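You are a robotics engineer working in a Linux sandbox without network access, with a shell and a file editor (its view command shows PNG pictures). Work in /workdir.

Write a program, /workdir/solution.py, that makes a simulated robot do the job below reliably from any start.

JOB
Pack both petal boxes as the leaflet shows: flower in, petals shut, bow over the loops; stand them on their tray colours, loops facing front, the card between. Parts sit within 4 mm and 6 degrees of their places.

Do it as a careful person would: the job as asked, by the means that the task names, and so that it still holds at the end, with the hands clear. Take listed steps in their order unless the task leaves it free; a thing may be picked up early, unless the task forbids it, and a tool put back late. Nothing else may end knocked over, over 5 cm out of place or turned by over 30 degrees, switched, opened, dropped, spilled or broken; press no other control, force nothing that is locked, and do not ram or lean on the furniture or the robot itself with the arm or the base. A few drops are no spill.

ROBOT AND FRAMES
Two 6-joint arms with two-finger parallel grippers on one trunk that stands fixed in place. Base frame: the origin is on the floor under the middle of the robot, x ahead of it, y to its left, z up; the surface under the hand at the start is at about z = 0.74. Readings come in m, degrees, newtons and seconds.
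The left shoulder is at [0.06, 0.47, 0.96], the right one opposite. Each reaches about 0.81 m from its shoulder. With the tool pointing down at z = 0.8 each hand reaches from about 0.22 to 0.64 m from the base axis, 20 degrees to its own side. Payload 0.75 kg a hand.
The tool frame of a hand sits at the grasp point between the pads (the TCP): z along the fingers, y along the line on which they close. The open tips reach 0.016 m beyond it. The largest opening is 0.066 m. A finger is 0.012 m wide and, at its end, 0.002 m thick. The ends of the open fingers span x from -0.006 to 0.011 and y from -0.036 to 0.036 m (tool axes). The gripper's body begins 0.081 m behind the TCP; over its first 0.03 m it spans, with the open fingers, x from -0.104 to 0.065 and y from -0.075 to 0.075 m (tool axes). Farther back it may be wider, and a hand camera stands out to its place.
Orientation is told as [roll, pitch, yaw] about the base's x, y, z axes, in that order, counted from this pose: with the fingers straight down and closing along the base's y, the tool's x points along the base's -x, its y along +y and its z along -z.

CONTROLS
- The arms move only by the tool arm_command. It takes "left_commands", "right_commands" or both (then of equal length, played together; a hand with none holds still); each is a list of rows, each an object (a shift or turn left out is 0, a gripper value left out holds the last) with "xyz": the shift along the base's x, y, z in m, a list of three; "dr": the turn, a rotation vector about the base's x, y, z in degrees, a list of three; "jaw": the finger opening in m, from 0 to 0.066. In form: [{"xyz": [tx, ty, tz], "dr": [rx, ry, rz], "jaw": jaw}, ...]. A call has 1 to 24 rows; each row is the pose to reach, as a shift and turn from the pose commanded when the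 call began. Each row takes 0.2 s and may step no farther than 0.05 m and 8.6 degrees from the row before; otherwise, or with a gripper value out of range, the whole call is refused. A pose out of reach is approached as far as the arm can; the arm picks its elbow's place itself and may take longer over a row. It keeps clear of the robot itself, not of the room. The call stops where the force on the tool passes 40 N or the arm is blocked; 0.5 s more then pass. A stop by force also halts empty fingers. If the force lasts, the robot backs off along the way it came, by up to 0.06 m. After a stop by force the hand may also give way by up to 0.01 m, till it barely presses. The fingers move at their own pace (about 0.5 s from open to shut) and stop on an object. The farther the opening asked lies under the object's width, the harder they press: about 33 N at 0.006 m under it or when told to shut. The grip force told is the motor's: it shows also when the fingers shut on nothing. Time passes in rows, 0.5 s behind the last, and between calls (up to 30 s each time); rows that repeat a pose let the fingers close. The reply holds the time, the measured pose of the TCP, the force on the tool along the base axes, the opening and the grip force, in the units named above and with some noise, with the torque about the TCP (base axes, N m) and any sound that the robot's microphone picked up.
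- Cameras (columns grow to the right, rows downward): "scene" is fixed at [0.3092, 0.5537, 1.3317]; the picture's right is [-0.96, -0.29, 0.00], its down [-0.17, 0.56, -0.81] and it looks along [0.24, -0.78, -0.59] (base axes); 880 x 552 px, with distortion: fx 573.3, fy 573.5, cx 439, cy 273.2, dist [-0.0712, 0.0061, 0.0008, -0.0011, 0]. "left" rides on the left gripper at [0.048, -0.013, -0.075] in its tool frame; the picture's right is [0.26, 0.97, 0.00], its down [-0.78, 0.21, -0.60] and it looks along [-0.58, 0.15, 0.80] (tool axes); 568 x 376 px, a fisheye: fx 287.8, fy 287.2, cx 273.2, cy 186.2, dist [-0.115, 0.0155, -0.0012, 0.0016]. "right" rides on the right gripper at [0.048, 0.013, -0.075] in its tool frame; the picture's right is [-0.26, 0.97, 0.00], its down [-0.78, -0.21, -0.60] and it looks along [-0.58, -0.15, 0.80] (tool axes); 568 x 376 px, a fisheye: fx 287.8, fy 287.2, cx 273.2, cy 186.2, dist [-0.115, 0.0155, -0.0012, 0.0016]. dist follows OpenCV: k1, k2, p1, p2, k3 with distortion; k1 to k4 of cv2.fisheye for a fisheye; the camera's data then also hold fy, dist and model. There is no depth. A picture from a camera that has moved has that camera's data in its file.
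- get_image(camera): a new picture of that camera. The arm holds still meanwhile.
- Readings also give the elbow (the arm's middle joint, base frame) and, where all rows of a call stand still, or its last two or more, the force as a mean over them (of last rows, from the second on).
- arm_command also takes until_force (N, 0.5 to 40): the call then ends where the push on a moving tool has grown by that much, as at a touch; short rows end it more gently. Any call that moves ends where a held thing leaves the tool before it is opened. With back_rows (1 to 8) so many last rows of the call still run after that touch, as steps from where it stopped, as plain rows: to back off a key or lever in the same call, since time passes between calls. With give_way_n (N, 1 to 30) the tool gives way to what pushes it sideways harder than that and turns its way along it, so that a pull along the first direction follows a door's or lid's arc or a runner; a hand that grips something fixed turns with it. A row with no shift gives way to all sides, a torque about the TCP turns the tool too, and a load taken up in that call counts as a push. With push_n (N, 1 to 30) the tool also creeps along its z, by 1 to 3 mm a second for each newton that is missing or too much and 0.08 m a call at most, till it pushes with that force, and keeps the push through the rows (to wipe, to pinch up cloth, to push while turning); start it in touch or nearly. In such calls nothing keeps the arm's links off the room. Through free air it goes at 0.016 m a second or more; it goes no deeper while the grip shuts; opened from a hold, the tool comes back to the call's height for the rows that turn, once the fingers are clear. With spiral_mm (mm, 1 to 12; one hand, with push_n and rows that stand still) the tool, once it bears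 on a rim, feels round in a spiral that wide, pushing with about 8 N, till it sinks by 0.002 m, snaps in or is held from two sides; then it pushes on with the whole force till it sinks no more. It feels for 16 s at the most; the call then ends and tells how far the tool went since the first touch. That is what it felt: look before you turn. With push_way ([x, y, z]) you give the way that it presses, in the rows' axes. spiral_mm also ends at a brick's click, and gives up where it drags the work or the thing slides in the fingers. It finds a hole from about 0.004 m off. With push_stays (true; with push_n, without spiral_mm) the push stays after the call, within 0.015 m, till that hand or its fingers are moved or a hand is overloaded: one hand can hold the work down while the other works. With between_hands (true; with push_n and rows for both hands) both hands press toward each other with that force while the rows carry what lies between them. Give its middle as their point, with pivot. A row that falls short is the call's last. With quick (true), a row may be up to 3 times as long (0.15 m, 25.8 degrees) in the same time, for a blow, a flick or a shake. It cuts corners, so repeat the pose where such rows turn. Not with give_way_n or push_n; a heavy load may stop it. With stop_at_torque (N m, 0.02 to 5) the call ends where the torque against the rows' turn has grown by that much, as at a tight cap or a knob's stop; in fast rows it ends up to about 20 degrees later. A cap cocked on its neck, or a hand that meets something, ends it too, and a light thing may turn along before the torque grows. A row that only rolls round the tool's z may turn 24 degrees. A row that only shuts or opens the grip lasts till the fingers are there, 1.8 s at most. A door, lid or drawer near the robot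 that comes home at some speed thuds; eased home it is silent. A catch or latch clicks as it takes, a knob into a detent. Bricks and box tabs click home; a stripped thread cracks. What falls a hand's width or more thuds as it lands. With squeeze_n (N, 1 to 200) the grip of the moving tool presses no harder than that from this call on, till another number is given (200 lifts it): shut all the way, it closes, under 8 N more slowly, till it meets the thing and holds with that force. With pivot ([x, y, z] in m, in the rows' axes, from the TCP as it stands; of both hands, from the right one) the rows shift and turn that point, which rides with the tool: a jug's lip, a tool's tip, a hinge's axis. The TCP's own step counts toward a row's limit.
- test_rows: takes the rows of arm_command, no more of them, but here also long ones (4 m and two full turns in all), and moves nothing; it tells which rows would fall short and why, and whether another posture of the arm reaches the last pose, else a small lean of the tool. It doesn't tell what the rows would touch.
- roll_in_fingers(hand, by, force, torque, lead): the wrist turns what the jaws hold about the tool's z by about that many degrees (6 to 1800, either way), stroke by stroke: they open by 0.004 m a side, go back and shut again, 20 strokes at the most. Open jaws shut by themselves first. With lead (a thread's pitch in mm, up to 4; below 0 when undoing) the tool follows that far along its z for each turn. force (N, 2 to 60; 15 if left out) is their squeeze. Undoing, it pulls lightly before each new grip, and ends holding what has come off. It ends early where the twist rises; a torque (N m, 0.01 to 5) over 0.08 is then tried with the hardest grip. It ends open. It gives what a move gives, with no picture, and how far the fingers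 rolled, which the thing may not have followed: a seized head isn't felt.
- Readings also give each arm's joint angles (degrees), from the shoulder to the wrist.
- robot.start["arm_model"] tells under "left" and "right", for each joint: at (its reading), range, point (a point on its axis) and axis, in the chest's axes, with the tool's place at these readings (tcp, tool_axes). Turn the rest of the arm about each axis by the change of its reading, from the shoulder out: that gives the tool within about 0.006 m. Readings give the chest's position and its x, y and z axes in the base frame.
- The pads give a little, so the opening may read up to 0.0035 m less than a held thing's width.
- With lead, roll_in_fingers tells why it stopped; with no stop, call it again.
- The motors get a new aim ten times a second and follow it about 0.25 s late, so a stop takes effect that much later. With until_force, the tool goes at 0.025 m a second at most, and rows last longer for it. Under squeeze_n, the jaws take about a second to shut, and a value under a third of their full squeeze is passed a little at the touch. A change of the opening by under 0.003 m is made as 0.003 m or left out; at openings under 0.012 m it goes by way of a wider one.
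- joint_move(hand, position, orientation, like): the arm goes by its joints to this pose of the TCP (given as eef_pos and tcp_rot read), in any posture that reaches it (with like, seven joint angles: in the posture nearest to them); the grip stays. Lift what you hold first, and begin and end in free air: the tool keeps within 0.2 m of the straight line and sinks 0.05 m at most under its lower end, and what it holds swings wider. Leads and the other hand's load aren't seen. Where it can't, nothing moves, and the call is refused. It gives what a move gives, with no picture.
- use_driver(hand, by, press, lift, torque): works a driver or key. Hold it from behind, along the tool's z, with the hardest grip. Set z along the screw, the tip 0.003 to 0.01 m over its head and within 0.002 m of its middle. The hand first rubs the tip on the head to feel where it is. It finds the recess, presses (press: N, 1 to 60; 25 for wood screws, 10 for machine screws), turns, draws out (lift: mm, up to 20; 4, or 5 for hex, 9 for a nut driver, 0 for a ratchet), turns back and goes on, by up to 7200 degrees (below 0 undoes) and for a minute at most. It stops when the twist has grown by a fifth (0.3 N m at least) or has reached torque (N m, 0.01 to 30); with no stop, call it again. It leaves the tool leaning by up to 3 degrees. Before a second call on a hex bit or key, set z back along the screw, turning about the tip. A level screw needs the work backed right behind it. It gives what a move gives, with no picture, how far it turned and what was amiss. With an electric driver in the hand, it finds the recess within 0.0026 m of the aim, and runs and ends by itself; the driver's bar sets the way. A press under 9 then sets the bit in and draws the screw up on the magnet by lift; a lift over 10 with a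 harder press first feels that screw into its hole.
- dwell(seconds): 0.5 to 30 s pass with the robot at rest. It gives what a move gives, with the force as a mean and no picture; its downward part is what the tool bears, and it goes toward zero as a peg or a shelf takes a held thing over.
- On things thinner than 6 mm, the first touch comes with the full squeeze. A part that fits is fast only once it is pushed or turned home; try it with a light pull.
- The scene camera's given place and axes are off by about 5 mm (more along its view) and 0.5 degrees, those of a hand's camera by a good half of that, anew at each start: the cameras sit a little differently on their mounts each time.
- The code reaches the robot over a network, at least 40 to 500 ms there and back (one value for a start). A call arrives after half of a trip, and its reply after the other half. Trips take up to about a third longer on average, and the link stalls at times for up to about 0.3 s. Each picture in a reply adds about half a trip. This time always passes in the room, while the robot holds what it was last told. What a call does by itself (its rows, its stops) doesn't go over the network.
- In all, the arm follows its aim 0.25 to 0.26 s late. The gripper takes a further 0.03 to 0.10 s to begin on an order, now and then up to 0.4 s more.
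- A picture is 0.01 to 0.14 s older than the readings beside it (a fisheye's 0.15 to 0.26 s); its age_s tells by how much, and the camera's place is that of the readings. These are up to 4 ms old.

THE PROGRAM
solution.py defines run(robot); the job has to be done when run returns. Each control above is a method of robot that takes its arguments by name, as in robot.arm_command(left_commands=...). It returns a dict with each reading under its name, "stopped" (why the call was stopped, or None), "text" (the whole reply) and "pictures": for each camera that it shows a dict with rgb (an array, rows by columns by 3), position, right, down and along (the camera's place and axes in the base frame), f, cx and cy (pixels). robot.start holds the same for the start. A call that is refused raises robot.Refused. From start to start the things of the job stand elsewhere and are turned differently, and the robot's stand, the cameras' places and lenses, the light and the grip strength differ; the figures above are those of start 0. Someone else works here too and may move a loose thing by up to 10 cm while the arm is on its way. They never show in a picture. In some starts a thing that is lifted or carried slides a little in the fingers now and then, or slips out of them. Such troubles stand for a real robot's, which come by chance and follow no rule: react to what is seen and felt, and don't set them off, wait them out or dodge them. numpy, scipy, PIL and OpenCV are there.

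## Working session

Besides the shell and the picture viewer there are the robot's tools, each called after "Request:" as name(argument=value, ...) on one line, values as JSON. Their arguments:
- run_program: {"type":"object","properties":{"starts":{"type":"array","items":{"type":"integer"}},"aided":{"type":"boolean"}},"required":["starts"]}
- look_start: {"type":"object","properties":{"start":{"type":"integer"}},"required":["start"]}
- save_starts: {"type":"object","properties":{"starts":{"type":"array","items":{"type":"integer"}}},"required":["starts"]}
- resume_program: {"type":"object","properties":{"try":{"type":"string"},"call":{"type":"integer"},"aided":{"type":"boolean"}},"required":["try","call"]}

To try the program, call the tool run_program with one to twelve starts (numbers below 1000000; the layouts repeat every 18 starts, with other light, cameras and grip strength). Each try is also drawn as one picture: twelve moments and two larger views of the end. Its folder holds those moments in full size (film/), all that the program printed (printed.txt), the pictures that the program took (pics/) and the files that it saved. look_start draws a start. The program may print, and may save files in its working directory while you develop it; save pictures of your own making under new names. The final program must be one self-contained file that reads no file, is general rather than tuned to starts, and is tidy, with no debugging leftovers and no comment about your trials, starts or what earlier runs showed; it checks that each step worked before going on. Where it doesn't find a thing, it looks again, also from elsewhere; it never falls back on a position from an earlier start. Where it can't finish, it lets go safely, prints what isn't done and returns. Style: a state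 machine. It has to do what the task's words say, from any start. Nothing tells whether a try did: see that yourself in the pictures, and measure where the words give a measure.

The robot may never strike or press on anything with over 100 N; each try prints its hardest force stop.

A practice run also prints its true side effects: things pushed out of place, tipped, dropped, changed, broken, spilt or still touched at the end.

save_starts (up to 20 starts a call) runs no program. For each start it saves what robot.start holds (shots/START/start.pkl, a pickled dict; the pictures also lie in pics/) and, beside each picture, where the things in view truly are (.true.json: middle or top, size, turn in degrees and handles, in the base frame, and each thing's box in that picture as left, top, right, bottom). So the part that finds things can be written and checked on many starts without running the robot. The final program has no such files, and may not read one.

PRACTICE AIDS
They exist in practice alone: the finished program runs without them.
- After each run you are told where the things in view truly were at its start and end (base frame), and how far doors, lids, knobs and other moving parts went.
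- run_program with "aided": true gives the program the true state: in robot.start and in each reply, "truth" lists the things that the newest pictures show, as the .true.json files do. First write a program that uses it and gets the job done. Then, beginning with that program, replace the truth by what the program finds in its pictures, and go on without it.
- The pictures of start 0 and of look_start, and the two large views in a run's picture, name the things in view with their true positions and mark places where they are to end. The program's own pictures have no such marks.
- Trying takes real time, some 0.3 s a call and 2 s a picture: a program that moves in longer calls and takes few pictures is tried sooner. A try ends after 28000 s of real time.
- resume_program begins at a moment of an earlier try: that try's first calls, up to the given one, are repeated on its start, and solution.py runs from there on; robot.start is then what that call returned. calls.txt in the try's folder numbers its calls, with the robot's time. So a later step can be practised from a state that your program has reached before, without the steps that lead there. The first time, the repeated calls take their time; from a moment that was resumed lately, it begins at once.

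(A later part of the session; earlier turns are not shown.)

View /workdir/tmp/leaf.png

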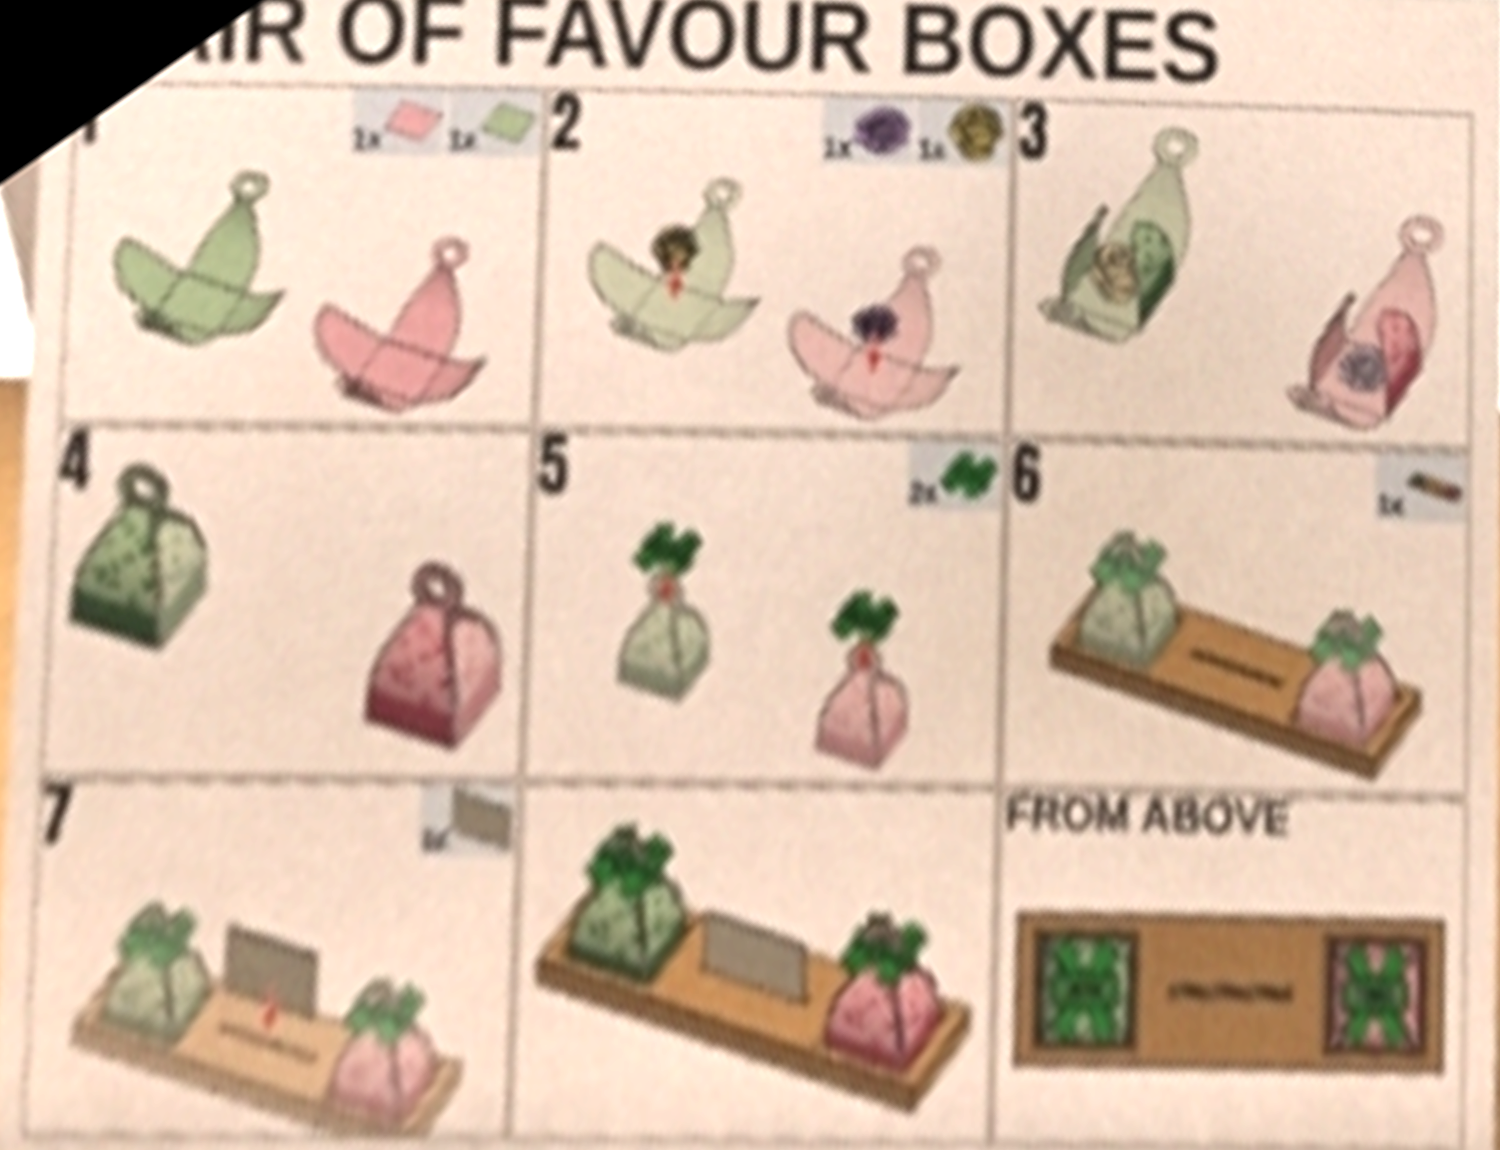

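```bash
cd /workdir; cat > solution.py <<'EOF'
import numpy as np, json, time
from scipy.spatial.transform import Rotation as Rot
def run(robot):
    s=robot.start
    print([a for a in dir(robot) if not a.startswith('_')])
    print(json.dumps(s.get('truth'))[:300])
    r=robot.arm_command(left_commands=[{"xyz":[0,0,-0.03]},{"xyz":[0,0,-0.06]},{"xyz":[0,0,-0.09]},{"xyz":[0,0,-0.12]}])
    print(r.keys(), r['pictures'].keys() if r.get('pictures') else None)
    print(r['text'])
    r=robot.get_image(camera='left')
    print(r.keys(), r['pictures'].keys())
    print(r['text'])
    print(len(r['truth']))
    r=robot.dwell(seconds=0.5)
    print(r.keys()); print(r['text'])
    r=robot.test_rows(left_commands=[{"xyz":[0.4,0,-0.0]}])
    print(r)
    r=robot.joint_move(hand='left',position=[0.35,0.1,0.95],orientation=[0,0,30])
    print(r.keys()); print(r['text'])
    r=robot.get_image(camera='scene')
EOF
```

```text
(no output)
```

Request:
run_program(starts=[0], aided=true)

```text
start 0: the program ran to its end; ended at 5 s after 6 calls; force stops 0; side effects: none; picture: runs/002_start0/film.png
truly, at the start (base frame, m): wooden favour tray middle [0.557, -0.152, 0.749], turned -61.0 degrees; green favour box middle [0.342, 0.002, 0.74], turned -27.0 degrees; yellow wax rose middle [0.522, 0.126, 0.755], turned 118.0 degrees; ribbon bow middle [0.312, 0.101, 0.746], turned 142.0 degrees; pink favour box middle [0.367, -0.254, 0.74], turned -5.0 degrees; purple wax peony middle [0.341, -0.43, 0.75], turned 173.0 degrees; ribbon bow middle [0.454, -0.451, 0.746], turned 91.0 degrees; greeting card middle [0.631, -0.399, 0.773], turned -58.0 degrees; green box left petal middle [0.365, 0.047, 0.752], turned to 72.0 degrees (shut 0.0, open 70.0);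 green box front loop petal middle [0.292, 0.028, 0.757], turned to 72.0 degrees (shut 0.0, open 70.0); green box back loop petal middle [0.393, -0.024, 0.757], turned to 72.0 degrees (shut 0.0, open 70.0); green box right petal middle [0.319, -0.043, 0.752], turned to 72.0 degrees (shut 0.0, open 70.0); pink box right petal middle [0.363, -0.304, 0.752], turned to 72.0 degrees (shut 0.0, open 70.0); pink box back loop petal middle [0.424, -0.259, 0.757], turned to 72.0 degrees (shut 0.0, open 70.0); pink box front loop petal middle [0.311, -0.249, 0.757], turned to 72.0 degrees (shut 0.0, open 70.0); pink box left petal middle [0.372, -0.204, 0.752], turned to 72.0 degrees (shut 0.0, open 70.0)
truly, at the end (base frame, m): wooden favour tray middle [0.557, -0.152, 0.749], turned -61.0 degrees; green favour box middle [0.342, 0.002, 0.74], turned -27.0 degrees; yellow wax rose middle [0.522, 0.126, 0.755], turned 118.0 degrees; ribbon bow middle [0.312, 0.101, 0.746], turned 142.0 degrees; pink favour box middle [0.367, -0.254, 0.74], turned -5.0 degrees; purple wax peony middle [0.341, -0.43, 0.75], turned 173.0 degrees; ribbon bow middle [0.454, -0.451, 0.746], turned 91.0 degrees; greeting card middle [0.631, -0.399, 0.773], turned -58.0 degrees; green box left petal middle [0.365, 0.047, 0.752], turned to 72.0 degrees (shut 0.0, open 70.0); green box front loop petal middle [0.292, 0.028, 0.757], turned to 72.0 degrees (shut 0.0, open 70.0); green box back loop petal middle [0.393, -0.024, 0.757], turned to 72.0 degrees (shut 0.0, open 70.0); green box right petal middle [0.319, -0.043, 0.752], turned to 72.0 degrees (shut 0.0, open 70.0); pink box right petal middle [0.363, -0.304, 0.752], turned to 72.0 degrees (shut 0.0, open 70.0); pink box back loop petal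 middle [0.424, -0.259, 0.757], turned to 72.0 degrees (shut 0.0, open 70.0); pink box front loop petal middle [0.311, -0.249, 0.757], turned to 72.0 degrees (shut 0.0, open 70.0); pink box left petal middle [0.372, -0.204, 0.752], turned to 72.0 degrees (shut 0.0, open 70.0)
truly, parts that move: green box left petal turns from 0 (shut) to 70 (open) degrees: 72 at the start, 72 to 72 on the way, 72 at the end; green box front loop petal turns from 0 (shut) to 70 (open) degrees: 72 at the start, 72 to 72 on the way, 72 at the end; green box back loop petal turns from 0 (shut) to 70 (open) degrees: 72 at the start, 72 to 72 on the way, 72 at the end; green box right petal turns from 0 (shut) to 70 (open) degrees: 72 at the start, 72 to 72 on the way, 72 at the end; pink box right petal turns from 0 (shut) to 70 (open) degrees: 72 at the start, 72 to 72 on the way, 72 at the end; pink box back loop petal turns from 0 (shut) to 70 (open) degrees: 72 at the start, 72 to 72 on the way, 72 at the end; pink box front loop petal turns from 0 (shut) to 70 (open) degrees: 72 at the start, 72 to 72 on the way, 72 at the end; pink box left petal turns from 0 (shut) to 70 (open) degrees: 72 at the start, 72 to 72 on the way, 72 at the end
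 0.015, 0.741], 'now': 72.0, 'shut_open': [0.0, 70.0]}, {'name': 'green box back loop petal', 'centre': [0.393, -0.024, 0.757], 'handles': [[0.404, -0.03, 0.763]], 'moves': 'turns', 'axis': [0.46, 0.89, 0.0], 'pivot': [0.367, -0.011, 0.741], 'now': 72.0, 'shut_open': [0.0, 70.0]}, {'name': 'green box right petal', 'centre': [0.319, -0.043, 0.752], 'handles': [[0.311, -0.059, 0.764]], 'moves': 'turns', 'axis': [0.89, -0.46, 0.0], 'pivot': [0.33, -0.023, 0.741], 'now': 72.0, 'shut_open': [0.0, 70.0]}, {'name': 'pink box right petal', 'centre': [0.363, -0.304, 0.752], 'handles': [[0.361, -0.322, 0.764]], 'moves': 'turns', 'axis': [1.0, -0.09, 0.0], 'pivot': [0.365, -0.282, 0.741], 'now': 72.0, 'shut_open': [0.0, 70.0]}, {'name': 'pink box left petal', 'centre': [0.372, -0.204, 0.752], 'handles': [[0.373, -0.186, 0.764]], 'moves': 'turns', 'axis': [-1.0, 0.09, 0.0], 'pivot': [0.37, -0.226, 0.741], 'now': 72.0, 'shut_open': [0.0, 70.0]}, {'name': 'pink box back loop petal', 'centre': [0.424, -0.259, 0.757], 'handles': [[0.436, -0.26, 0.763]], 'moves': 'turns', 'axis': [0.09, 1.0, 0.0], 'pivot': [0.395, -0.257, 0.741], 'now': 72.0, 'shut_open': [0.0, 70.0]}, {'name': 'pink box front loop petal', 'centre': [0.311, -0.249, 0.757], 'handles': [[0.299, -0.248, 0.763]], 'moves': 'turns', 'axis': [-0.09, -1.0, 0.0], 'pivot': [0.339, -0.251, 0.741], 'now': 72.0, 'shut_open': [0.0, 70.0]}], 'pictures': {}}
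dict_keys(['stopped', 'text', 'time_s', 'left_eef_pos', 'left_tcp_rot', 'left_wrist_force', 'left_moment', 'left_gripper_width', 'left_finger_force', 'left_joint angles', 'left_elbow', 'right_eef_pos', 'right_tcp_rot', 'right_wrist_force', 'right_moment', 'right_gripper_width', 'right_finger_force', 'right_joint angles', 'right_elbow', 'chest position', 'chest axes', 'truth', 'pictures'])
time_s: 4.7
left_eef_pos: [0.3504, 0.1, 0.9349]
left_tcp_rot: [1.7, 0.3, 29.7]
left_wrist_force: [5.6, -8.3, -0.7]
left_moment: [-0.13, -0.12, -0.01]
left_gripper_width: 0.0659
left_finger_force: 0.0
left_joint angles: [51.8, 25.9, 0.0, 77.5, 0.1, 78.3, 81.5]
left_elbow: [0.1739, 0.3252, 1.2039]
right_eef_pos: [0.375, -0.3647, 1.0102]
right_tcp_rot: [-0.2, 0.7, 0.1]
right_wrist_force: [-0.6, 0.0, -1.1]
right_moment: [0.0, 0.08, -0.04]
right_gripper_width: 0.0659
right_finger_force: 0.1
right_joint angles: [18.5, -3.8, 0.0, 104.0, 0.1, 80.5, 18.3]
right_elbow: [0.098, -0.4571, 1.2632]
chest position: [-0.0, 0.0001, 0.96]
chest axes: [[1.0, 0.0, 0.0], [0.0, 1.0, 0.0], [0.0, 0.0, 1.0]]
```

```bash
cd /workdir; ls -R runs | head -40; cat runs/002_start0/calls.txt; cut -c1-420 runs/002_start0/printed.txt | head -60
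```

```text
runs:
002_start0

runs/002_start0:
calls.txt
film
film.png
pics
printed.txt
solution.py

runs/002_start0/film:
00_0s.png
01_0s.png
02_0s.png
03_5s.png
04_5s.png
05_5s.png
06_5s.png
07_5s.png
08_5s.png
09_5s.png
10_5s.png
11_5s.png

runs/002_start0/pics:
000_left.json
000_left.png
000_right.json
000_right.png
000_scene.json
000_scene.png
002_left.json
002_left.png
006_scene.json
006_scene.png
1 1.5 s arm_command
2 1.7 s get_image
3 3.1 s dwell
4 3.4 s test_rows
5 4.7 s joint_move
6 4.9 s get_image
['Refused', 'start']
[{"name": "wooden favour tray", "centre": [0.557, -0.152, 0.749], "size": [0.265, 0.082, 0.018], "yaw": -61.0, "tilt": 0, "foot_top_z": [0.74, 0.758]}, {"name": "green favour box", "centre": [0.342, 0.002, 0.74], "size": [0.056, 0.056, 0.001], "yaw": -27.0, "tilt": 0, "foot_top_z": [0.74, 0.741]}, {
dict_keys(['stopped', 'text', 'time_s', 'left_eef_pos', 'left_tcp_rot', 'left_wrist_force', 'left_moment', 'left_gripper_width', 'left_finger_force', 'left_joint angles', 'left_elbow', 'right_eef_pos', 'right_tcp_rot', 'right_wrist_force', 'right_moment', 'right_gripper_width', 'right_finger_force', 'right_joint angles', 'right_elbow', "left joints allow a turn about the tool's z of", 'chest position', 'chest axes', 
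time_s: 1.5
left_eef_pos: [0.3492, 0.0389, 0.8752]
left_tcp_rot: [0.2, 0.2, -0.3]
left_wrist_force: [0.4, -0.8, 2.4]
left_moment: [0.12, 0.1, 0.0]
left_gripper_width: 0.0659
left_finger_force: 0.0
left_joint angles: [56.1, 38.1, 0.0, 68.1, 0.0, 74.0, 55.7]
left_elbow: [0.189, 0.2769, 1.1588]
right_eef_pos: [0.3749, -0.3647, 1.0102]
right_tcp_rot: [-0.2, 0.7, 0.1]
right_wrist_force: [-0.6, 0.0, 1.0]
right_moment: [-0.07, 0.1, -0.03]
right_gripper_width: 0.0659
right_finger_force: 0.1
right_joint angles: [18.5, -3.8, 0.0, 104.0, 0.1, 80.5, 18.3]
right_elbow: [0.098, -0.4571, 1.2632]
left joints allow a turn about the tool's z of: [230.0, -120.0]
chest position: [-0.0, 0.0001, 0.96]
chest axes: [[1.0, 0.0, 0.0], [0.0, 1.0, 0.0], [0.0, 0.0, 1.0]]
dict_keys(['stopped', 'text', 'taken', 'truth', 'pictures']) dict_keys(['left'])
taken
16
dict_keys(['stopped', 'text', 'time_s', 'left_eef_pos', 'left_tcp_rot', 'left_wrist_force', 'left_mean force', 'left_moment', 'left_gripper_width', 'left_finger_force', 'left_joint angles', 'left_elbow', 'right_eef_pos', 'right_tcp_rot', 'right_wrist_force', 'right_mean force', 'right_moment', 'right_gripper_width', 'right_finger_force', 'right_joint angles', 'right_elbow', 'chest position', 'chest axes', 'truth', 'p
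time_s: 3.1
left_eef_pos: [0.349, 0.0392, 0.8742]
left_tcp_rot: [0.2, 0.1, -0.3]
left_wrist_force: [1.7, -0.4, 3.3]
left_mean force: [0.57, -0.71, 2.53]
left_moment: [0.1, 0.09, -0.02]
left_gripper_width: 0.0659
left_finger_force: 0.1
left_joint angles: [56.1, 38.2, 0.0, 68.3, 0.0, 73.8, 55.7]
left_elbow: [0.189, 0.2769, 1.1588]
right_eef_pos: [0.375, -0.3647, 1.0102]
right_tcp_rot: [-0.2, 0.7, 0.1]
right_wrist_force: [-0.4, -0.8, 0.6]
right_mean force: [-0.32, -0.14, 0.34]
right_moment: [0.02, 0.06, 0.01]
right_gripper_width: 0.0659
right_finger_force: 0.1
right_joint angles: [18.5, -3.8, 0.0, 104.0, 0.1, 80.5, 18.3]
right_elbow: [0.098, -0.4571, 1.2632]
chest position: [-0.0, 0.0001, 0.96]
chest axes: [[1.0, 0.0, 0.0], [0.0, 1.0, 0.0], [0.0, 0.0, 1.0]]
{'stopped': None, 'text': 'left hand would fall short: row 1 (row 1: joint 2 at its end (1 is at the shoulder); short by 0.283 m and 0.0 degrees; no clear posture reaches the last pose from here)', 'left hand would fall short': 'row 1 (row 1: joint 2 at its end (1 is at the shoulder); short by 0.283 m and 0.0 degrees; no clear posture reaches the last pose from here)', 'truth': [{'name': 'wooden favour tray', 'centre
dict_keys(['stopped', 'text', 'time_s', 'left_eef_pos', 'left_tcp_rot', 'left_wrist_force', 'left_moment', 'left_gripper_width', 'left_finger_force', 'left_joint angles', 'left_elbow', 'right_eef_pos', 'right_tcp_rot', 'right_wrist_force', 'right_moment', 'right_gripper_width', 'right_finger_force', 'right_joint angles', 'right_elbow', 'chest position', 'chest axes', 'truth', 'pictures'])
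time_s: 4.7
left_eef_pos: [0.3504, 0.1, 0.9349]
left_tcp_rot: [1.7, 0.3, 29.7]
left_wrist_force: [5.6, -8.3, -0.7]
left_moment: [-0.13, -0.12, -0.01]
left_gripper_width: 0.0659
left_finger_force: 0.0
left_joint angles: [51.8, 25.9, 0.0, 77.5, 0.1, 78.3, 81.5]
left_elbow: [0.1739, 0.3252, 1.2039]
right_eef_pos: [0.375, -0.3647, 1.0102]
```

View /workdir/runs/002_start0/film.png

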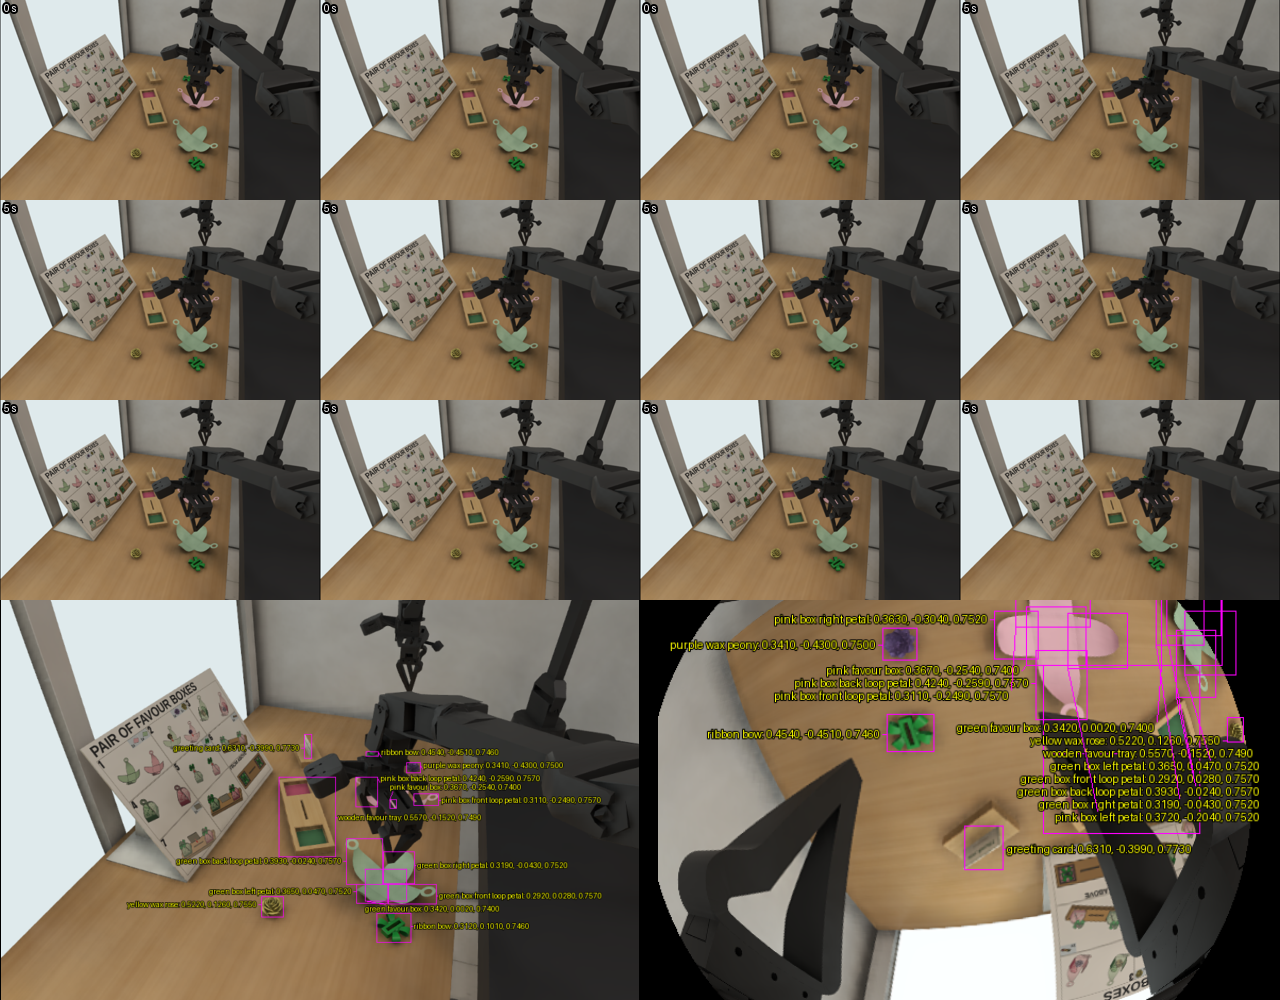

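```bash
cd /workdir; mkdir -p dev
cat > dev/lib.py <<'EOF'
import numpy as np, pickle, time, os
from scipy.spatial.transform import Rotation as Rot
R0=np.diag([-1.,1,-1])
def rpy2R(rpy): return Rot.from_euler('xyz',rpy,degrees=True).as_matrix()@R0
def R2rpy(R): return Rot.from_matrix(R@R0).as_euler('xyz',degrees=True)
def rv(v): return Rot.from_rotvec(np.radians(v)).as_matrix()
def Rz(a): return rv([0,0,a])
def logR(R): return np.degrees(Rot.from_matrix(R).as_rotvec())
LOG=[]
class Bot:
    def __init__(s,robot):
        s.r=robot; s.last=robot.start; s.truth={}
        s.cmd={h:s.pose(h) for h in ('left','right')}
        s.upd(robot.start)
        LOG.append(('start',{k:v for k,v in robot.start.items() if k not in('pictures','text')}))
    def upd(s,r):
        if 'left_eef_pos' in r: s.last=r
        seen={}
        for t in r.get('truth',[]):
            n=t['name']
            if n=='ribbon bow':
                ks=[k for k in s.truth if k.startswith('bow')]
                d=[np.linalg.norm(np.array(s.truth[k]['centre'])-t['centre']) for k in ks]
                if len(ks)==2 or (d and min(d)<0.01): n=ks[int(np.argmin(d))]
                else: n='bow%d'%len(ks)
            s.truth[n]=t
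        return r
    def pose(s,h): return np.array(s.last[h+'_eef_pos']),rpy2R(s.last[h+'_tcp_rot'])
    def rows(s,h,wps,step=0.04,astep=7.):
        p0,Rc=s.cmd[h]; p,R=p0,Rc; out=[]
        for w in wps:
            pt,Rt=np.array(w[0],float),w[1]; jaw=w[2] if len(w)>2 else None
            d=logR(Rt@R.T); n=max(1,int(np.ceil(max(np.linalg.norm(pt-p)/step,np.linalg.norm(d)/astep))))
            for i in range(1,n+1): out.append((p+(pt-p)*i/n,rv(d*i/n)@R,jaw))
            p,R=pt,Rt
        return out
    def play(s,paths,**kw):
        n=max(len(v) for v in paths.values()); r=None
        for k in range(0,n,24):
            args={}; ends={}
            for h,v in paths.items():
                v=(v+[v[-1]]*(n-len(v)))[k:k+24]; p0,Rc=s.cmd[h]; rows=[]
                for p,R,j in v:
                    row={'xyz':[float(x) for x in p-p0],'dr':[float(x) for x in logR(R@Rc.T)]}
                    if j is not None: row['jaw']=float(j)
                    rows.append(row)
                args[h+'_commands']=rows; ends[h]=v[-1][:2]
            r=s.upd(s.r.arm_command(**args,**kw))
            s.cmd.update(ends)
            LOG.append(('move',{k:v for k,v in r.items() if k!='pictures'},dict(s.cmd)))
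            extra={k:v for k,v in r.items() if k not in s.r.start and 'allow a turn' not in k and 'mean force' not in k}
            if extra: print('  extra',extra)
            if r['stopped']:
                print('  stopped:',r['stopped'])
                for h in paths: s.cmd[h]=s.pose(h)
                break
        return r
    def move(s,h,p,R=None,jaw=None,step=0.04,astep=7.,**kw):
        if R is None: R=s.cmd[h][1]
        return s.play({h:s.rows(h,[(p,R,jaw)],step,astep)},**kw)
    def goto(s,h,p,R=None,jaw=None,tol=0.001,it=3,**kw):
        p=np.array(p,float)
        if R is None: R=s.cmd[h][1]
        s.move(h,p,R,jaw,**kw)
        for i in range(it):
            q,Q=s.pose(h); e=p-q
            if np.linalg.norm(e)<tol or np.linalg.norm(e)>0.04: break
            s.move(h,s.cmd[h][0]+e,R@Q.T@s.cmd[h][1])
    def jmove(s,h,p,R):
        s.upd(s.r.joint_move(hand=h,position=[float(x) for x in p],orientation=[float(x) for x in R2rpy(R)]))
        s.cmd[h]=(np.array(p,float),R)
    def jaw(s,h,w,n=3,**kw):
        p,R=s.cmd[h]; return s.play({h:[(p,R,w)]*n},**kw)
    def dwell(s,t=0.5): return s.upd(s.r.dwell(seconds=t))
    def pic(s,c,tag=''):
        r=s.upd(s.r.get_image(camera=c)); p=r['pictures'][c]
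        LOG.append(('pic',c,tag,p,{k:v for k,v in s.last.items() if k not in('pictures','text','truth')},dict(s.truth)))
        return p
    def save(s): pickle.dump(LOG,open('log.pkl','wb'))
CAM={'left':(np.array([0.048,-0.013,-0.075]),np.array([-0.58,0.15,0.80])),'right':(np.array([0.048,0.013,-0.075]),np.array([-0.58,-0.15,0.80]))}
def look_pose(h,target,R,dist,up=0.):
    c,a=CAM[h]; a=a/np.linalg.norm(a)
    d=a+up*np.array([0.78,0,0.6]); d/=np.linalg.norm(d)
    return np.array(target)-R@(c+d*dist)
EOF
cat > dev/e1.py <<'EOF'
def run(robot):
    b=Bot(robot); T=b.truth
    print(os.getcwd())
    def look(h,tg,rpy,dist,tag,up=0.):
        R=rpy2R(rpy); p=look_pose(h,tg,R,dist,up)
        q=b.cmd[h][0].copy()
        if q[2]<0.88: q[2]=0.88; b.move(h,q)
        b.move(h,[p[0],p[1],max(p[2],0.88)],R); b.move(h,p,R); b.dwell()
        b.pic(h,tag); print(tag,np.round(p,3),b.last[h+'_eef_pos'],rpy,b.last[h+'_tcp_rot'],b.last[h+'_joint angles'])
    g=np.array(T['green favour box']['centre'])
    for rpy,d in [([0,0,-27],0.2),([0,25,-27],0.2),([0,0,18],0.2),([0,0,-72],0.2),([0,0,-117],0.2),([0,-25,-27],0.2),([0,-25,-117],0.2),([0,-40,-70],0.2),([0,30,-72],0.25),([0,0,63],0.2)]:
        look('left',g+[0,0,0.015],rpy,d,'box')
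    look('left',T['yellow wax rose']['centre'],[0,0,0],0.14,'rose')
    look('left',T['yellow wax rose']['centre'],[0,-30,-30],0.16,'rose')
    look('left',T['bow0']['centre'],[0,30,-38],0.15,'bow')
    b.move('left',[0.3,0.2,0.95],rpy2R([0,0,0]))
    bw=T['bow1']['centre']
    for rpy,d in [([0,0,0],0.13),([0,30,0],0.13),([0,0,90],0.13),([0,-30,0],0.14),([0,-30,45],0.14),([0,-30,90],0.14)]:
        look('right',bw,rpy,d,'bow')
    look('right',T['purple wax peony']['centre'],[0,0,0],0.14,'peony')
    look('right',T['purple wax peony']['centre'],[0,-25,30],0.16,'peony')
    look('right',T['greeting card']['centre'],[0,0,32],0.16,'card')
    look('right',T['greeting card']['centre'],[0,-25,10],0.18,'card')
    look('right',T['greeting card']['centre'],[0,0,-40],0.18,'card')
    look('right',T['wooden favour tray']['centre'],[0,0,29],0.2,'tray')
    look('right',T['wooden favour tray']['centre'],[0,25,29],0.2,'tray')
    for w in [0.066,0.04,0.02,0.0]:
        b.jaw('right',w); b.pic('right','jaw%g'%w)
    b.jaw('right',0.066)
    b.move('right',[0.5,-0.17,0.95],rpy2R([0,-35,25])); b.dwell(); b.pic('right','leaflet')
    b.save()
EOF
cat dev/lib.py dev/e1.py > solution.py
```

```text
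(no output)
```

Request:
run_program(starts=[0], aided=true)

```text
start 0: the program ran to its end; ended at 183 s after 140 calls; force stops 0; side effects: none; picture: runs/003_start0/film.png
truly, at the start (base frame, m): wooden favour tray middle [0.557, -0.152, 0.749], turned -61.0 degrees; green favour box middle [0.342, 0.002, 0.74], turned -27.0 degrees; yellow wax rose middle [0.522, 0.126, 0.755], turned 118.0 degrees; ribbon bow middle [0.312, 0.101, 0.746], turned 142.0 degrees; pink favour box middle [0.367, -0.254, 0.74], turned -5.0 degrees; purple wax peony middle [0.341, -0.43, 0.75], turned 173.0 degrees; ribbon bow middle [0.454, -0.451, 0.746], turned 91.0 degrees; greeting card middle [0.631, -0.399, 0.773], turned -58.0 degrees; green box left petal middle [0.365, 0.047, 0.752], turned to 72.0 degrees (shut 0.0, open 70.0); green box front loop petal middle [0.292, 0.028, 0.757], turned to 72.0 degrees (shut 0.0, open 70.0); green box back loop petal middle [0.393, -0.024, 0.757], turned to 72.0 degrees (shut 0.0, open 70.0); green box right petal middle [0.319, -0.043, 0.752], turned to 72.0 degrees (shut 0.0, open 70.0); pink box right petal middle [0.363, -0.304, 0.752], turned to 72.0 degrees (shut 0.0, open 70.0); pink box back loop petal middle [0.424, -0.259, 0.757], turned to 72.0 degrees (shut 0.0, open 70.0); pink box front loop petal middle [0.311, -0.249, 0.757], turned to 72.0 degrees (shut 0.0, open 70.0); pink box left petal middle [0.372, -0.204, 0.752], turned to 72.0 degrees (shut 0.0, open 70.0)
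truly, at the end (base frame, m): wooden favour tray middle [0.557, -0.152, 0.749], turned -61.0 degrees; green favour box middle [0.342, 0.002, 0.74], turned -27.0 degrees; yellow wax rose middle [0.522, 0.126, 0.755], turned 118.0 degrees; ribbon bow middle [0.312, 0.101, 0.746], turned 142.0 degrees; pink favour box middle [0.367, -0.254, 0.74], turned -5.0 degrees; purple wax peony middle [0.341, -0.43, 0.75], turned 173.0 degrees; ribbon bow middle [0.454, -0.451, 0.746], turned 91.0 degrees; greeting card middle [0.631, -0.399, 0.773], turned -58.0 degrees; pink box back loop petal middle [0.424, -0.259, 0.757], turned to 72.0 degrees (shut 0.0, open 70.0); pink box left petal middle [0.372, -0.204, 0.752], turned to 72.0 degrees (shut 0.0, open 70.0); pink box right petal middle [0.363, -0.304, 0.752], turned to 72.0 degrees (shut 0.0, open 70.0); green box back loop petal middle [0.393, -0.024, 0.757], turned to 72.0 degrees (shut 0.0, open 70.0); pink box front loop petal middle [0.311, -0.249, 0.757], turned to 72.0 degrees (shut 0.0, open 70.0); brass finial middle [0.289, 0.48, 0.755], turned -90.0 degrees; green box right petal middle [0.319, -0.043, 0.752], turned to 72.0 degrees (shut 0.0, open 70.0); green box left petal middle [0.365, 0.047, 0.752], turned to 72.0 degrees (shut 0.0, open 70.0)
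truly, parts that move: green box left petal turns from 0 (shut) to 70 (open) degrees: 72 at the start, 72 to 72 on the way, 72 at the end; green box front loop petal turns from 0 (shut) to 70 (open) degrees: 72 at the start, 72 to 72 on the way, 72 at the end; green box back loop petal turns from 0 (shut) to 70 (open) degrees: 72 at the start, 72 to 72 on the way, 72 at the end; green box right petal turns from 0 (shut) to 70 (open) degrees: 72 at the start, 72 to 72 on the way, 72 at the end; pink box right petal turns from 0 (shut) to 70 (open) degrees: 72 at the start, 72 to 72 on the way, 72 at the end; pink box back loop petal turns from 0 (shut) to 70 (open) degrees: 72 at the start, 72 to 72 on the way, 72 at the end; pink box front loop petal turns from 0 (shut) to 70 (open) degrees: 72 at the start, 72 to 72 on the way, 72 at the end; pink box left petal turns from 0 (shut) to 70 (open) degrees: 72 at the start, 72 to 72 on the way, 72 at the end
t the shoulder); short by 0.004 m and 3.0 degrees)'}
box [ 0.326 -0.066  0.84 ] [0.3065, 0.021, 0.8559] [0, 0, 63] [1.8, 24.0, -61.0] [61.8, 62.5, 0.0, 29.0, -1.6, 112.6, 0.1]
rose [0.489 0.118 0.792] [0.4683, 0.2011, 0.826] [0, 0, 0] [1.1, 21.2, -123.8] [41.9, 37.5, 0.0, 82.4, -23.7, 64.1, -70.9]
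rose [0.46  0.149 0.779] [0.4392, 0.2316, 0.811] [0, -30, -30] [31.8, 34.7, -139.6] [42.9, 23.7, 0.0, 126.5, -110.3, 26.6, -3.5]
bow [0.297 0.1   0.805] [0.2776, 0.1844, 0.8444] [0, 30, -38] [-23.1, 3.2, -167.3] [58.3, 26.0, 0.0, 99.9, -10.5, 75.5, -103.9]
bow [ 0.427 -0.444  0.775] [0.4251, -0.4447, 0.7802] [0, 0, 0] [0.2, -0.4, 0.0] [3.9, 23.4, 0.0, 117.1, 0.2, 39.1, 3.6]
bow [ 0.445 -0.444  0.785] [0.4445, -0.4426, 0.7885] [0, 30, 0] [0.1, 29.5, -0.3] [3.2, 41.9, 0.0, 85.4, 1.8, 82.2, 2.7]
bow [ 0.447 -0.478  0.775] [0.4488, -0.4779, 0.7797] [0, 0, 90] [0.7, -0.9, 89.8] [-1.6, 26.9, 0.0, 110.7, 1.2, 43.1, -92.3]
  extra {'right hand out of reach, approached as far as the arm can': "row 2 (row 2: the arm can't take that pose from this posture; short by 0.016 m and 0.0 degrees)"}
bow [ 0.407 -0.443  0.761] [0.4075, -0.441, 0.8228] [0, -30, 0] [0.2, -30.5, 0.0] [6.6, 6.3, 0.0, 142.5, -75.3, 3.2, 80.9]
bow [ 0.415 -0.479  0.761] [0.4183, -0.4787, 0.8205] [0, -30, 45] [0.7, -30.4, 45.2] [-15.9, 13.4, 0.0, 131.4, 55.7, 32.9, -108.6]
bow [ 0.446 -0.498  0.761] [0.4447, -0.4977, 0.8203] [0, -30, 90] [0.8, -30.6, 90.0] [-18.4, 27.4, 0.0, 106.1, 32.7, 62.2, -128.3]
peony [ 0.308 -0.422  0.787] [0.3083, -0.4235, 0.8455] [0, 0, 0] [0.2, -0.3, 0.1] [10.5, -2.8, 0.0, 139.3, 0.3, 43.2, 10.1]
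peony [ 0.281 -0.452  0.779] [0.2832, -0.4505, 0.8416] [0, -25, 30] [0.7, -25.6, 30.2] [-9.8, -15.7, 0.0, 159.8, 47.1, 23.0, -82.0]
card [ 0.587 -0.413  0.826] [0.5895, -0.4124, 0.883] [0, 0, 32] [0.6, -0.3, 31.9] [6.0, 40.5, 0.0, 62.4, 0.7, 77.2, -26.1]
card [ 0.549 -0.399  0.812] [0.5519, -0.3997, 0.8696] [0, -25, 10] [0.5, -25.1, 10.1] [7.5, 21.2, 0.0, 102.9, 3.2, 31.0, -5.2]
card [ 0.597 -0.352  0.842] [0.5975, -0.3544, 0.8991] [0, 0, -40] [-0.2, -0.4, -40.0] [12.3, 44.1, 0.0, 52.7, -0.4, 83.2, 52.3]
tray [ 0.489 -0.17   0.834] [0.4898, -0.1721, 0.8909] [0, 0, 29] [0.3, 0.2, 28.7] [34.6, 38.0, 0.0, 65.3, 0.3, 76.9, 5.8]
  extra {'right hand out of reach, approached as far as the arm can': 'row 2 (row 2: the arm is stretched; short by 0.003 m and 2.0 degrees)'}
tray [ 0.526 -0.15   0.855] [0.5034, -0.1629, 0.8932] [0, 25, 29] [0.1, 12.8, 28.9] [34.2, 56.8, 0.0, 30.5, 1.4, 105.4, 5.5]
```

```bash
cd /workdir; head -12 runs/003_start0/printed.txt | cut -c1-250; ls runs/003_start0; cat > dev/sheet.py <<'EOF'
import sys,cv2,pickle,numpy as np,glob
def sheet(ims,cols,fn,scale=1.0):
    h=max(i.shape[0] for i in ims); w=max(i.shape[1] for i in ims)
    rows=(len(ims)+cols-1)//cols
    g=np.zeros((rows*h,cols*w,3),np.uint8)
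    for k,i in enumerate(ims):
        g[k//cols*h:k//cols*h+i.shape[0],k%cols*w:k%cols*w+i.shape[1]]=i
    if scale!=1: g=cv2.resize(g,None,fx=scale,fy=scale,interpolation=cv2.INTER_CUBIC if scale>1 else cv2.INTER_AREA)
    cv2.imwrite(fn,g)
if __name__=='__main__':
    run=glob.glob(f'runs/{int(sys.argv[1]):03d}_*')[0]
    L=[e for e in pickle.load(open(run+'/log.pkl','rb')) if e[0]=='pic']
    idx=eval(sys.argv[2]); cols=int(sys.argv[3]); sc=float(sys.argv[4]) if len(sys.argv)>4 else 1
    ims=[]
    for i in idx:
        if i>=len(L): break
        im=np.ascontiguousarray(L[i][3]['rgb'][:,:,::-1])
        if len(sys.argv)>5:
            x0,y0,x1,y1=eval(sys.argv[5]); im=np.ascontiguousarray(im[y0:y1,x0:x1])
        cv2.putText(im,f'{i} {L[i][2]}',(3,14),0,0.5,(0,255,255),1); ims.append(im)
    sheet(ims,cols,'tmp/s.png',sc); print(len(L))
EOF
python3 dev/sheet.py 3 "[0,1,2,3,13,14,15,19,21,24,29,30]" 3
```

```text
/workdir/runs/003_start0
box [0.274 0.018 0.84 ] [0.2734, 0.0187, 0.8488] [0, 0, -27] [-0.6, -0.2, -26.9] [64.5, 35.6, 0.0, 78.2, 0.4, 65.8, 37.4]
  extra {'left hand out of reach, approached as far as the arm can': 'row 4 (row 4: the arm is stretched; short by 0.003 m and 2.0 degrees)'}
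box [ 0.311 -0.001  0.861] [0.3069, 0.0032, 0.8483] [0, 25, -27] [0.2, 24.7, -26.1] [57.5, 65.8, 0.0, 24.0, 13.3, 111.2, 33.8]
box [ 0.283 -0.035  0.84 ] [0.2789, -0.031, 0.8446] [0, 0, 18] [-0.4, -2.0, 18.1] [67.1, 45.7, 0.0, 60.4, -2.0, 73.3, 85.7]
box [0.305 0.061 0.84 ] [0.2995, 0.0651, 0.8468] [0, 0, -72] [-1.2, -1.6, -72.0] [58.8, 30.2, 0.0, 88.3, 1.7, 60.3, -14.1]
box [0.358 0.07  0.84 ] [0.3543, 0.0737, 0.8489] [0, 0, -117] [-1.5, -2.0, -116.7] [52.4, 35.1, 0.0, 78.9, 2.6, 66.4, -65.4]
box [0.247 0.031 0.803] [0.2422, 0.0354, 0.8128] [0, -25, -27] [-0.9, -27.0, -26.8] [75.3, 27.0, 0.0, 107.2, -38.1, 32.3, 78.5]
box [0.371 0.097 0.803] [0.3658, 0.0993, 0.8078] [0, -25, -117] [-1.8, -27.1, -116.8] [39.7, 35.2, 0.0, 92.8, 34.4, 52.8, -99.0]
box [0.289 0.097 0.776] [0.2854, 0.1, 0.7828] [0, -40, -70] [-1.4, -41.6, -69.8] [52.9, 25.3, 0.0, 130.4, 140.7, 19.9, -155.3]
  extra {'left hand out of reach, approached as far as the arm can': 'row 11 (row 11: joint 5 at its end (1 is at the shoulder); short by 0.007 m and 5.0 degrees)'}
box [0.312 0.015 0.912] [0.3066, 0.0234, 0.9127] [0, 30, -72] [-1.4, 23.5, -71.6] [62.0, 62.4, 0.0, 18.0, -2.9, 122.9, -10.4]
calls.txt
film
film.png
log.pkl
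pics
printed.txt
solution.py
31
```

View /workdir/tmp/s.png

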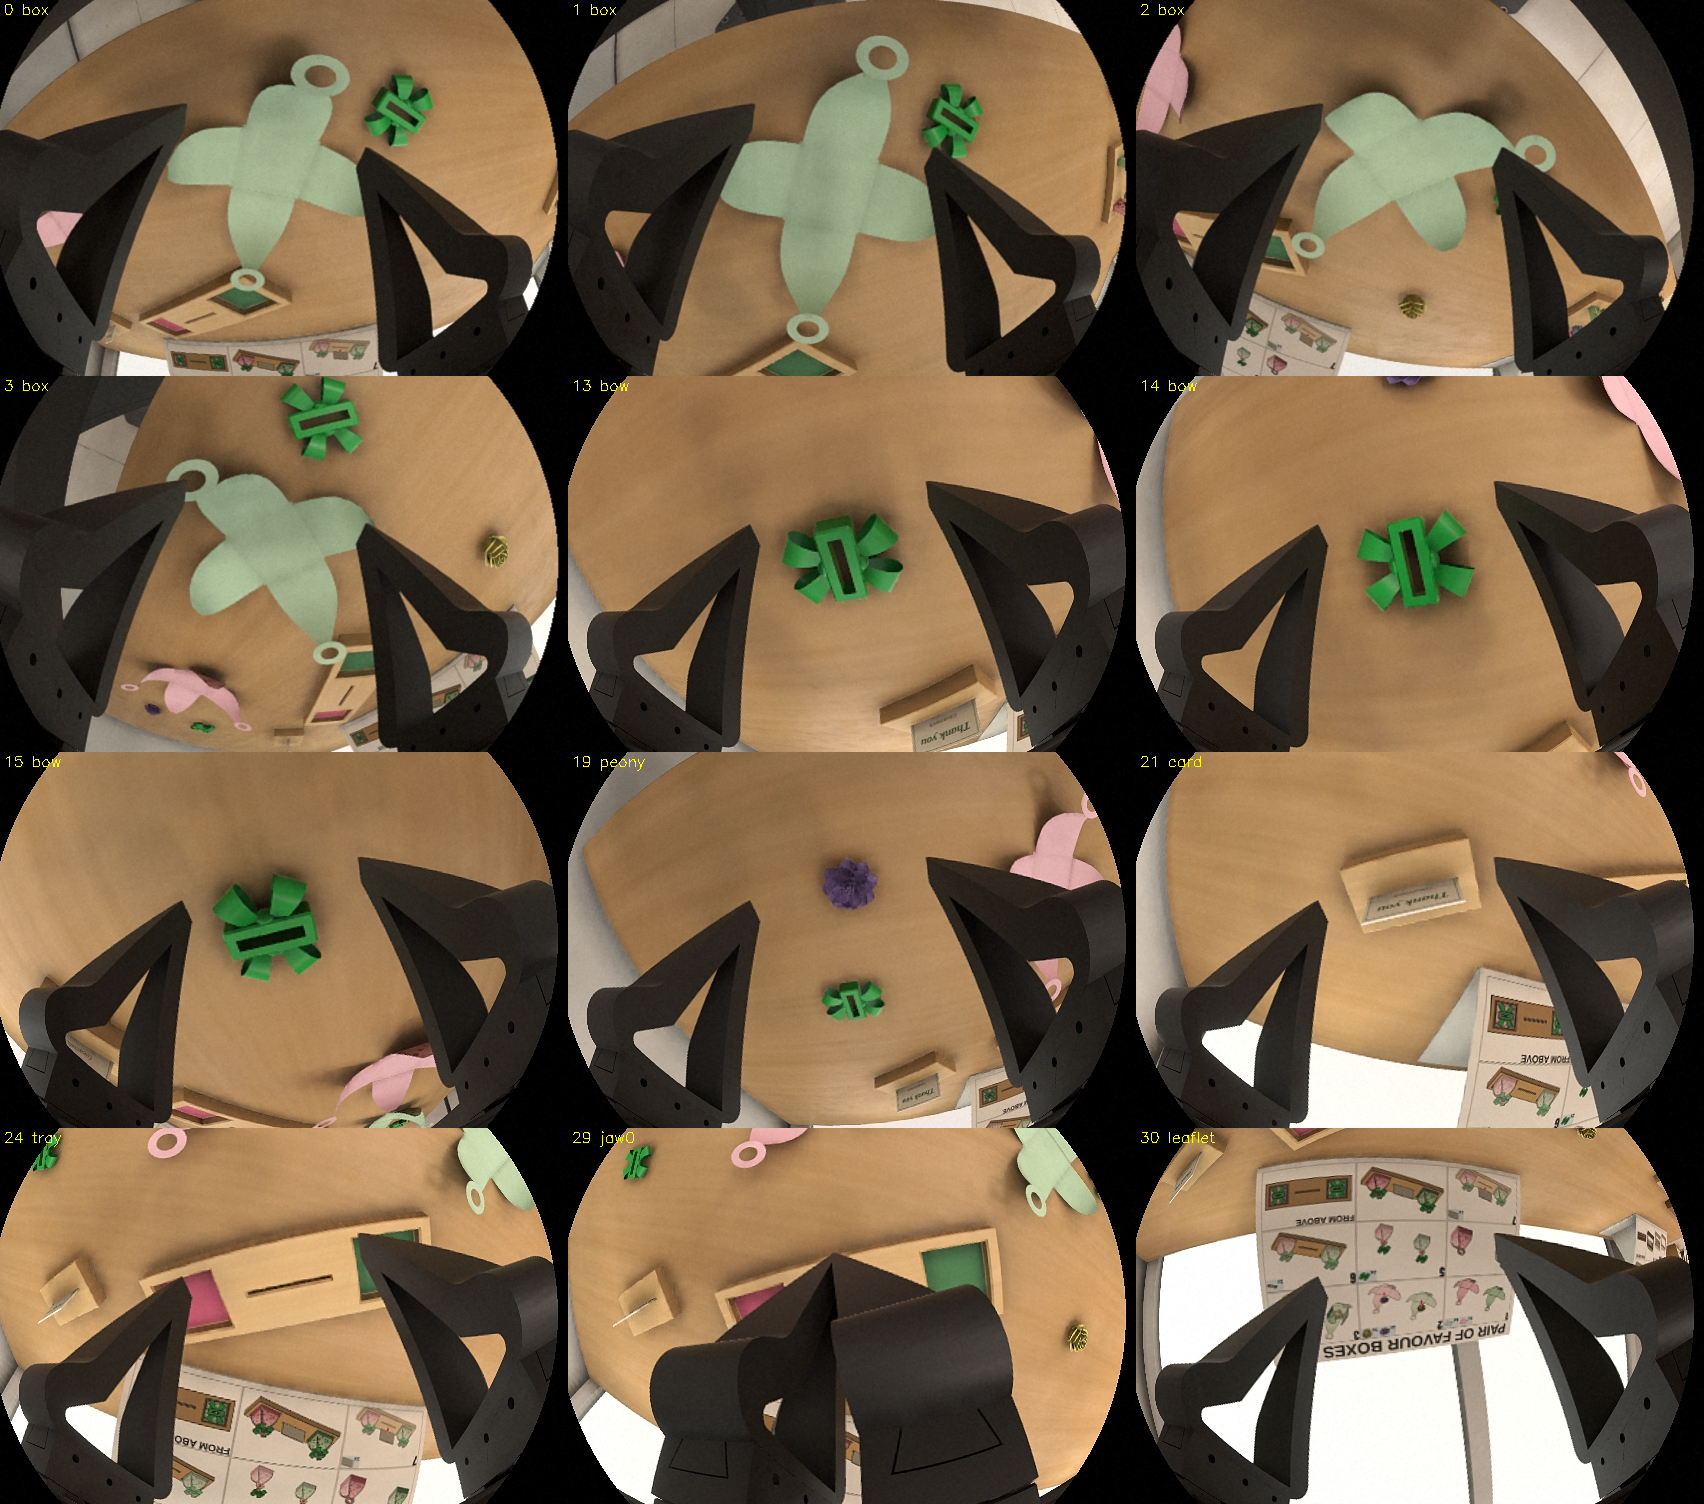

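```bash
cd /workdir; python3 dev/sheet.py 3 "[4,5,6,7]" 2 1.6 "(60,0,520,376)"; cp tmp/s.png tmp/s1.png;  python3 dev/sheet.py 3 "[13,14,15,18]" 4 2.8 "(195,95,355,255)"
```

```text
31
31
```

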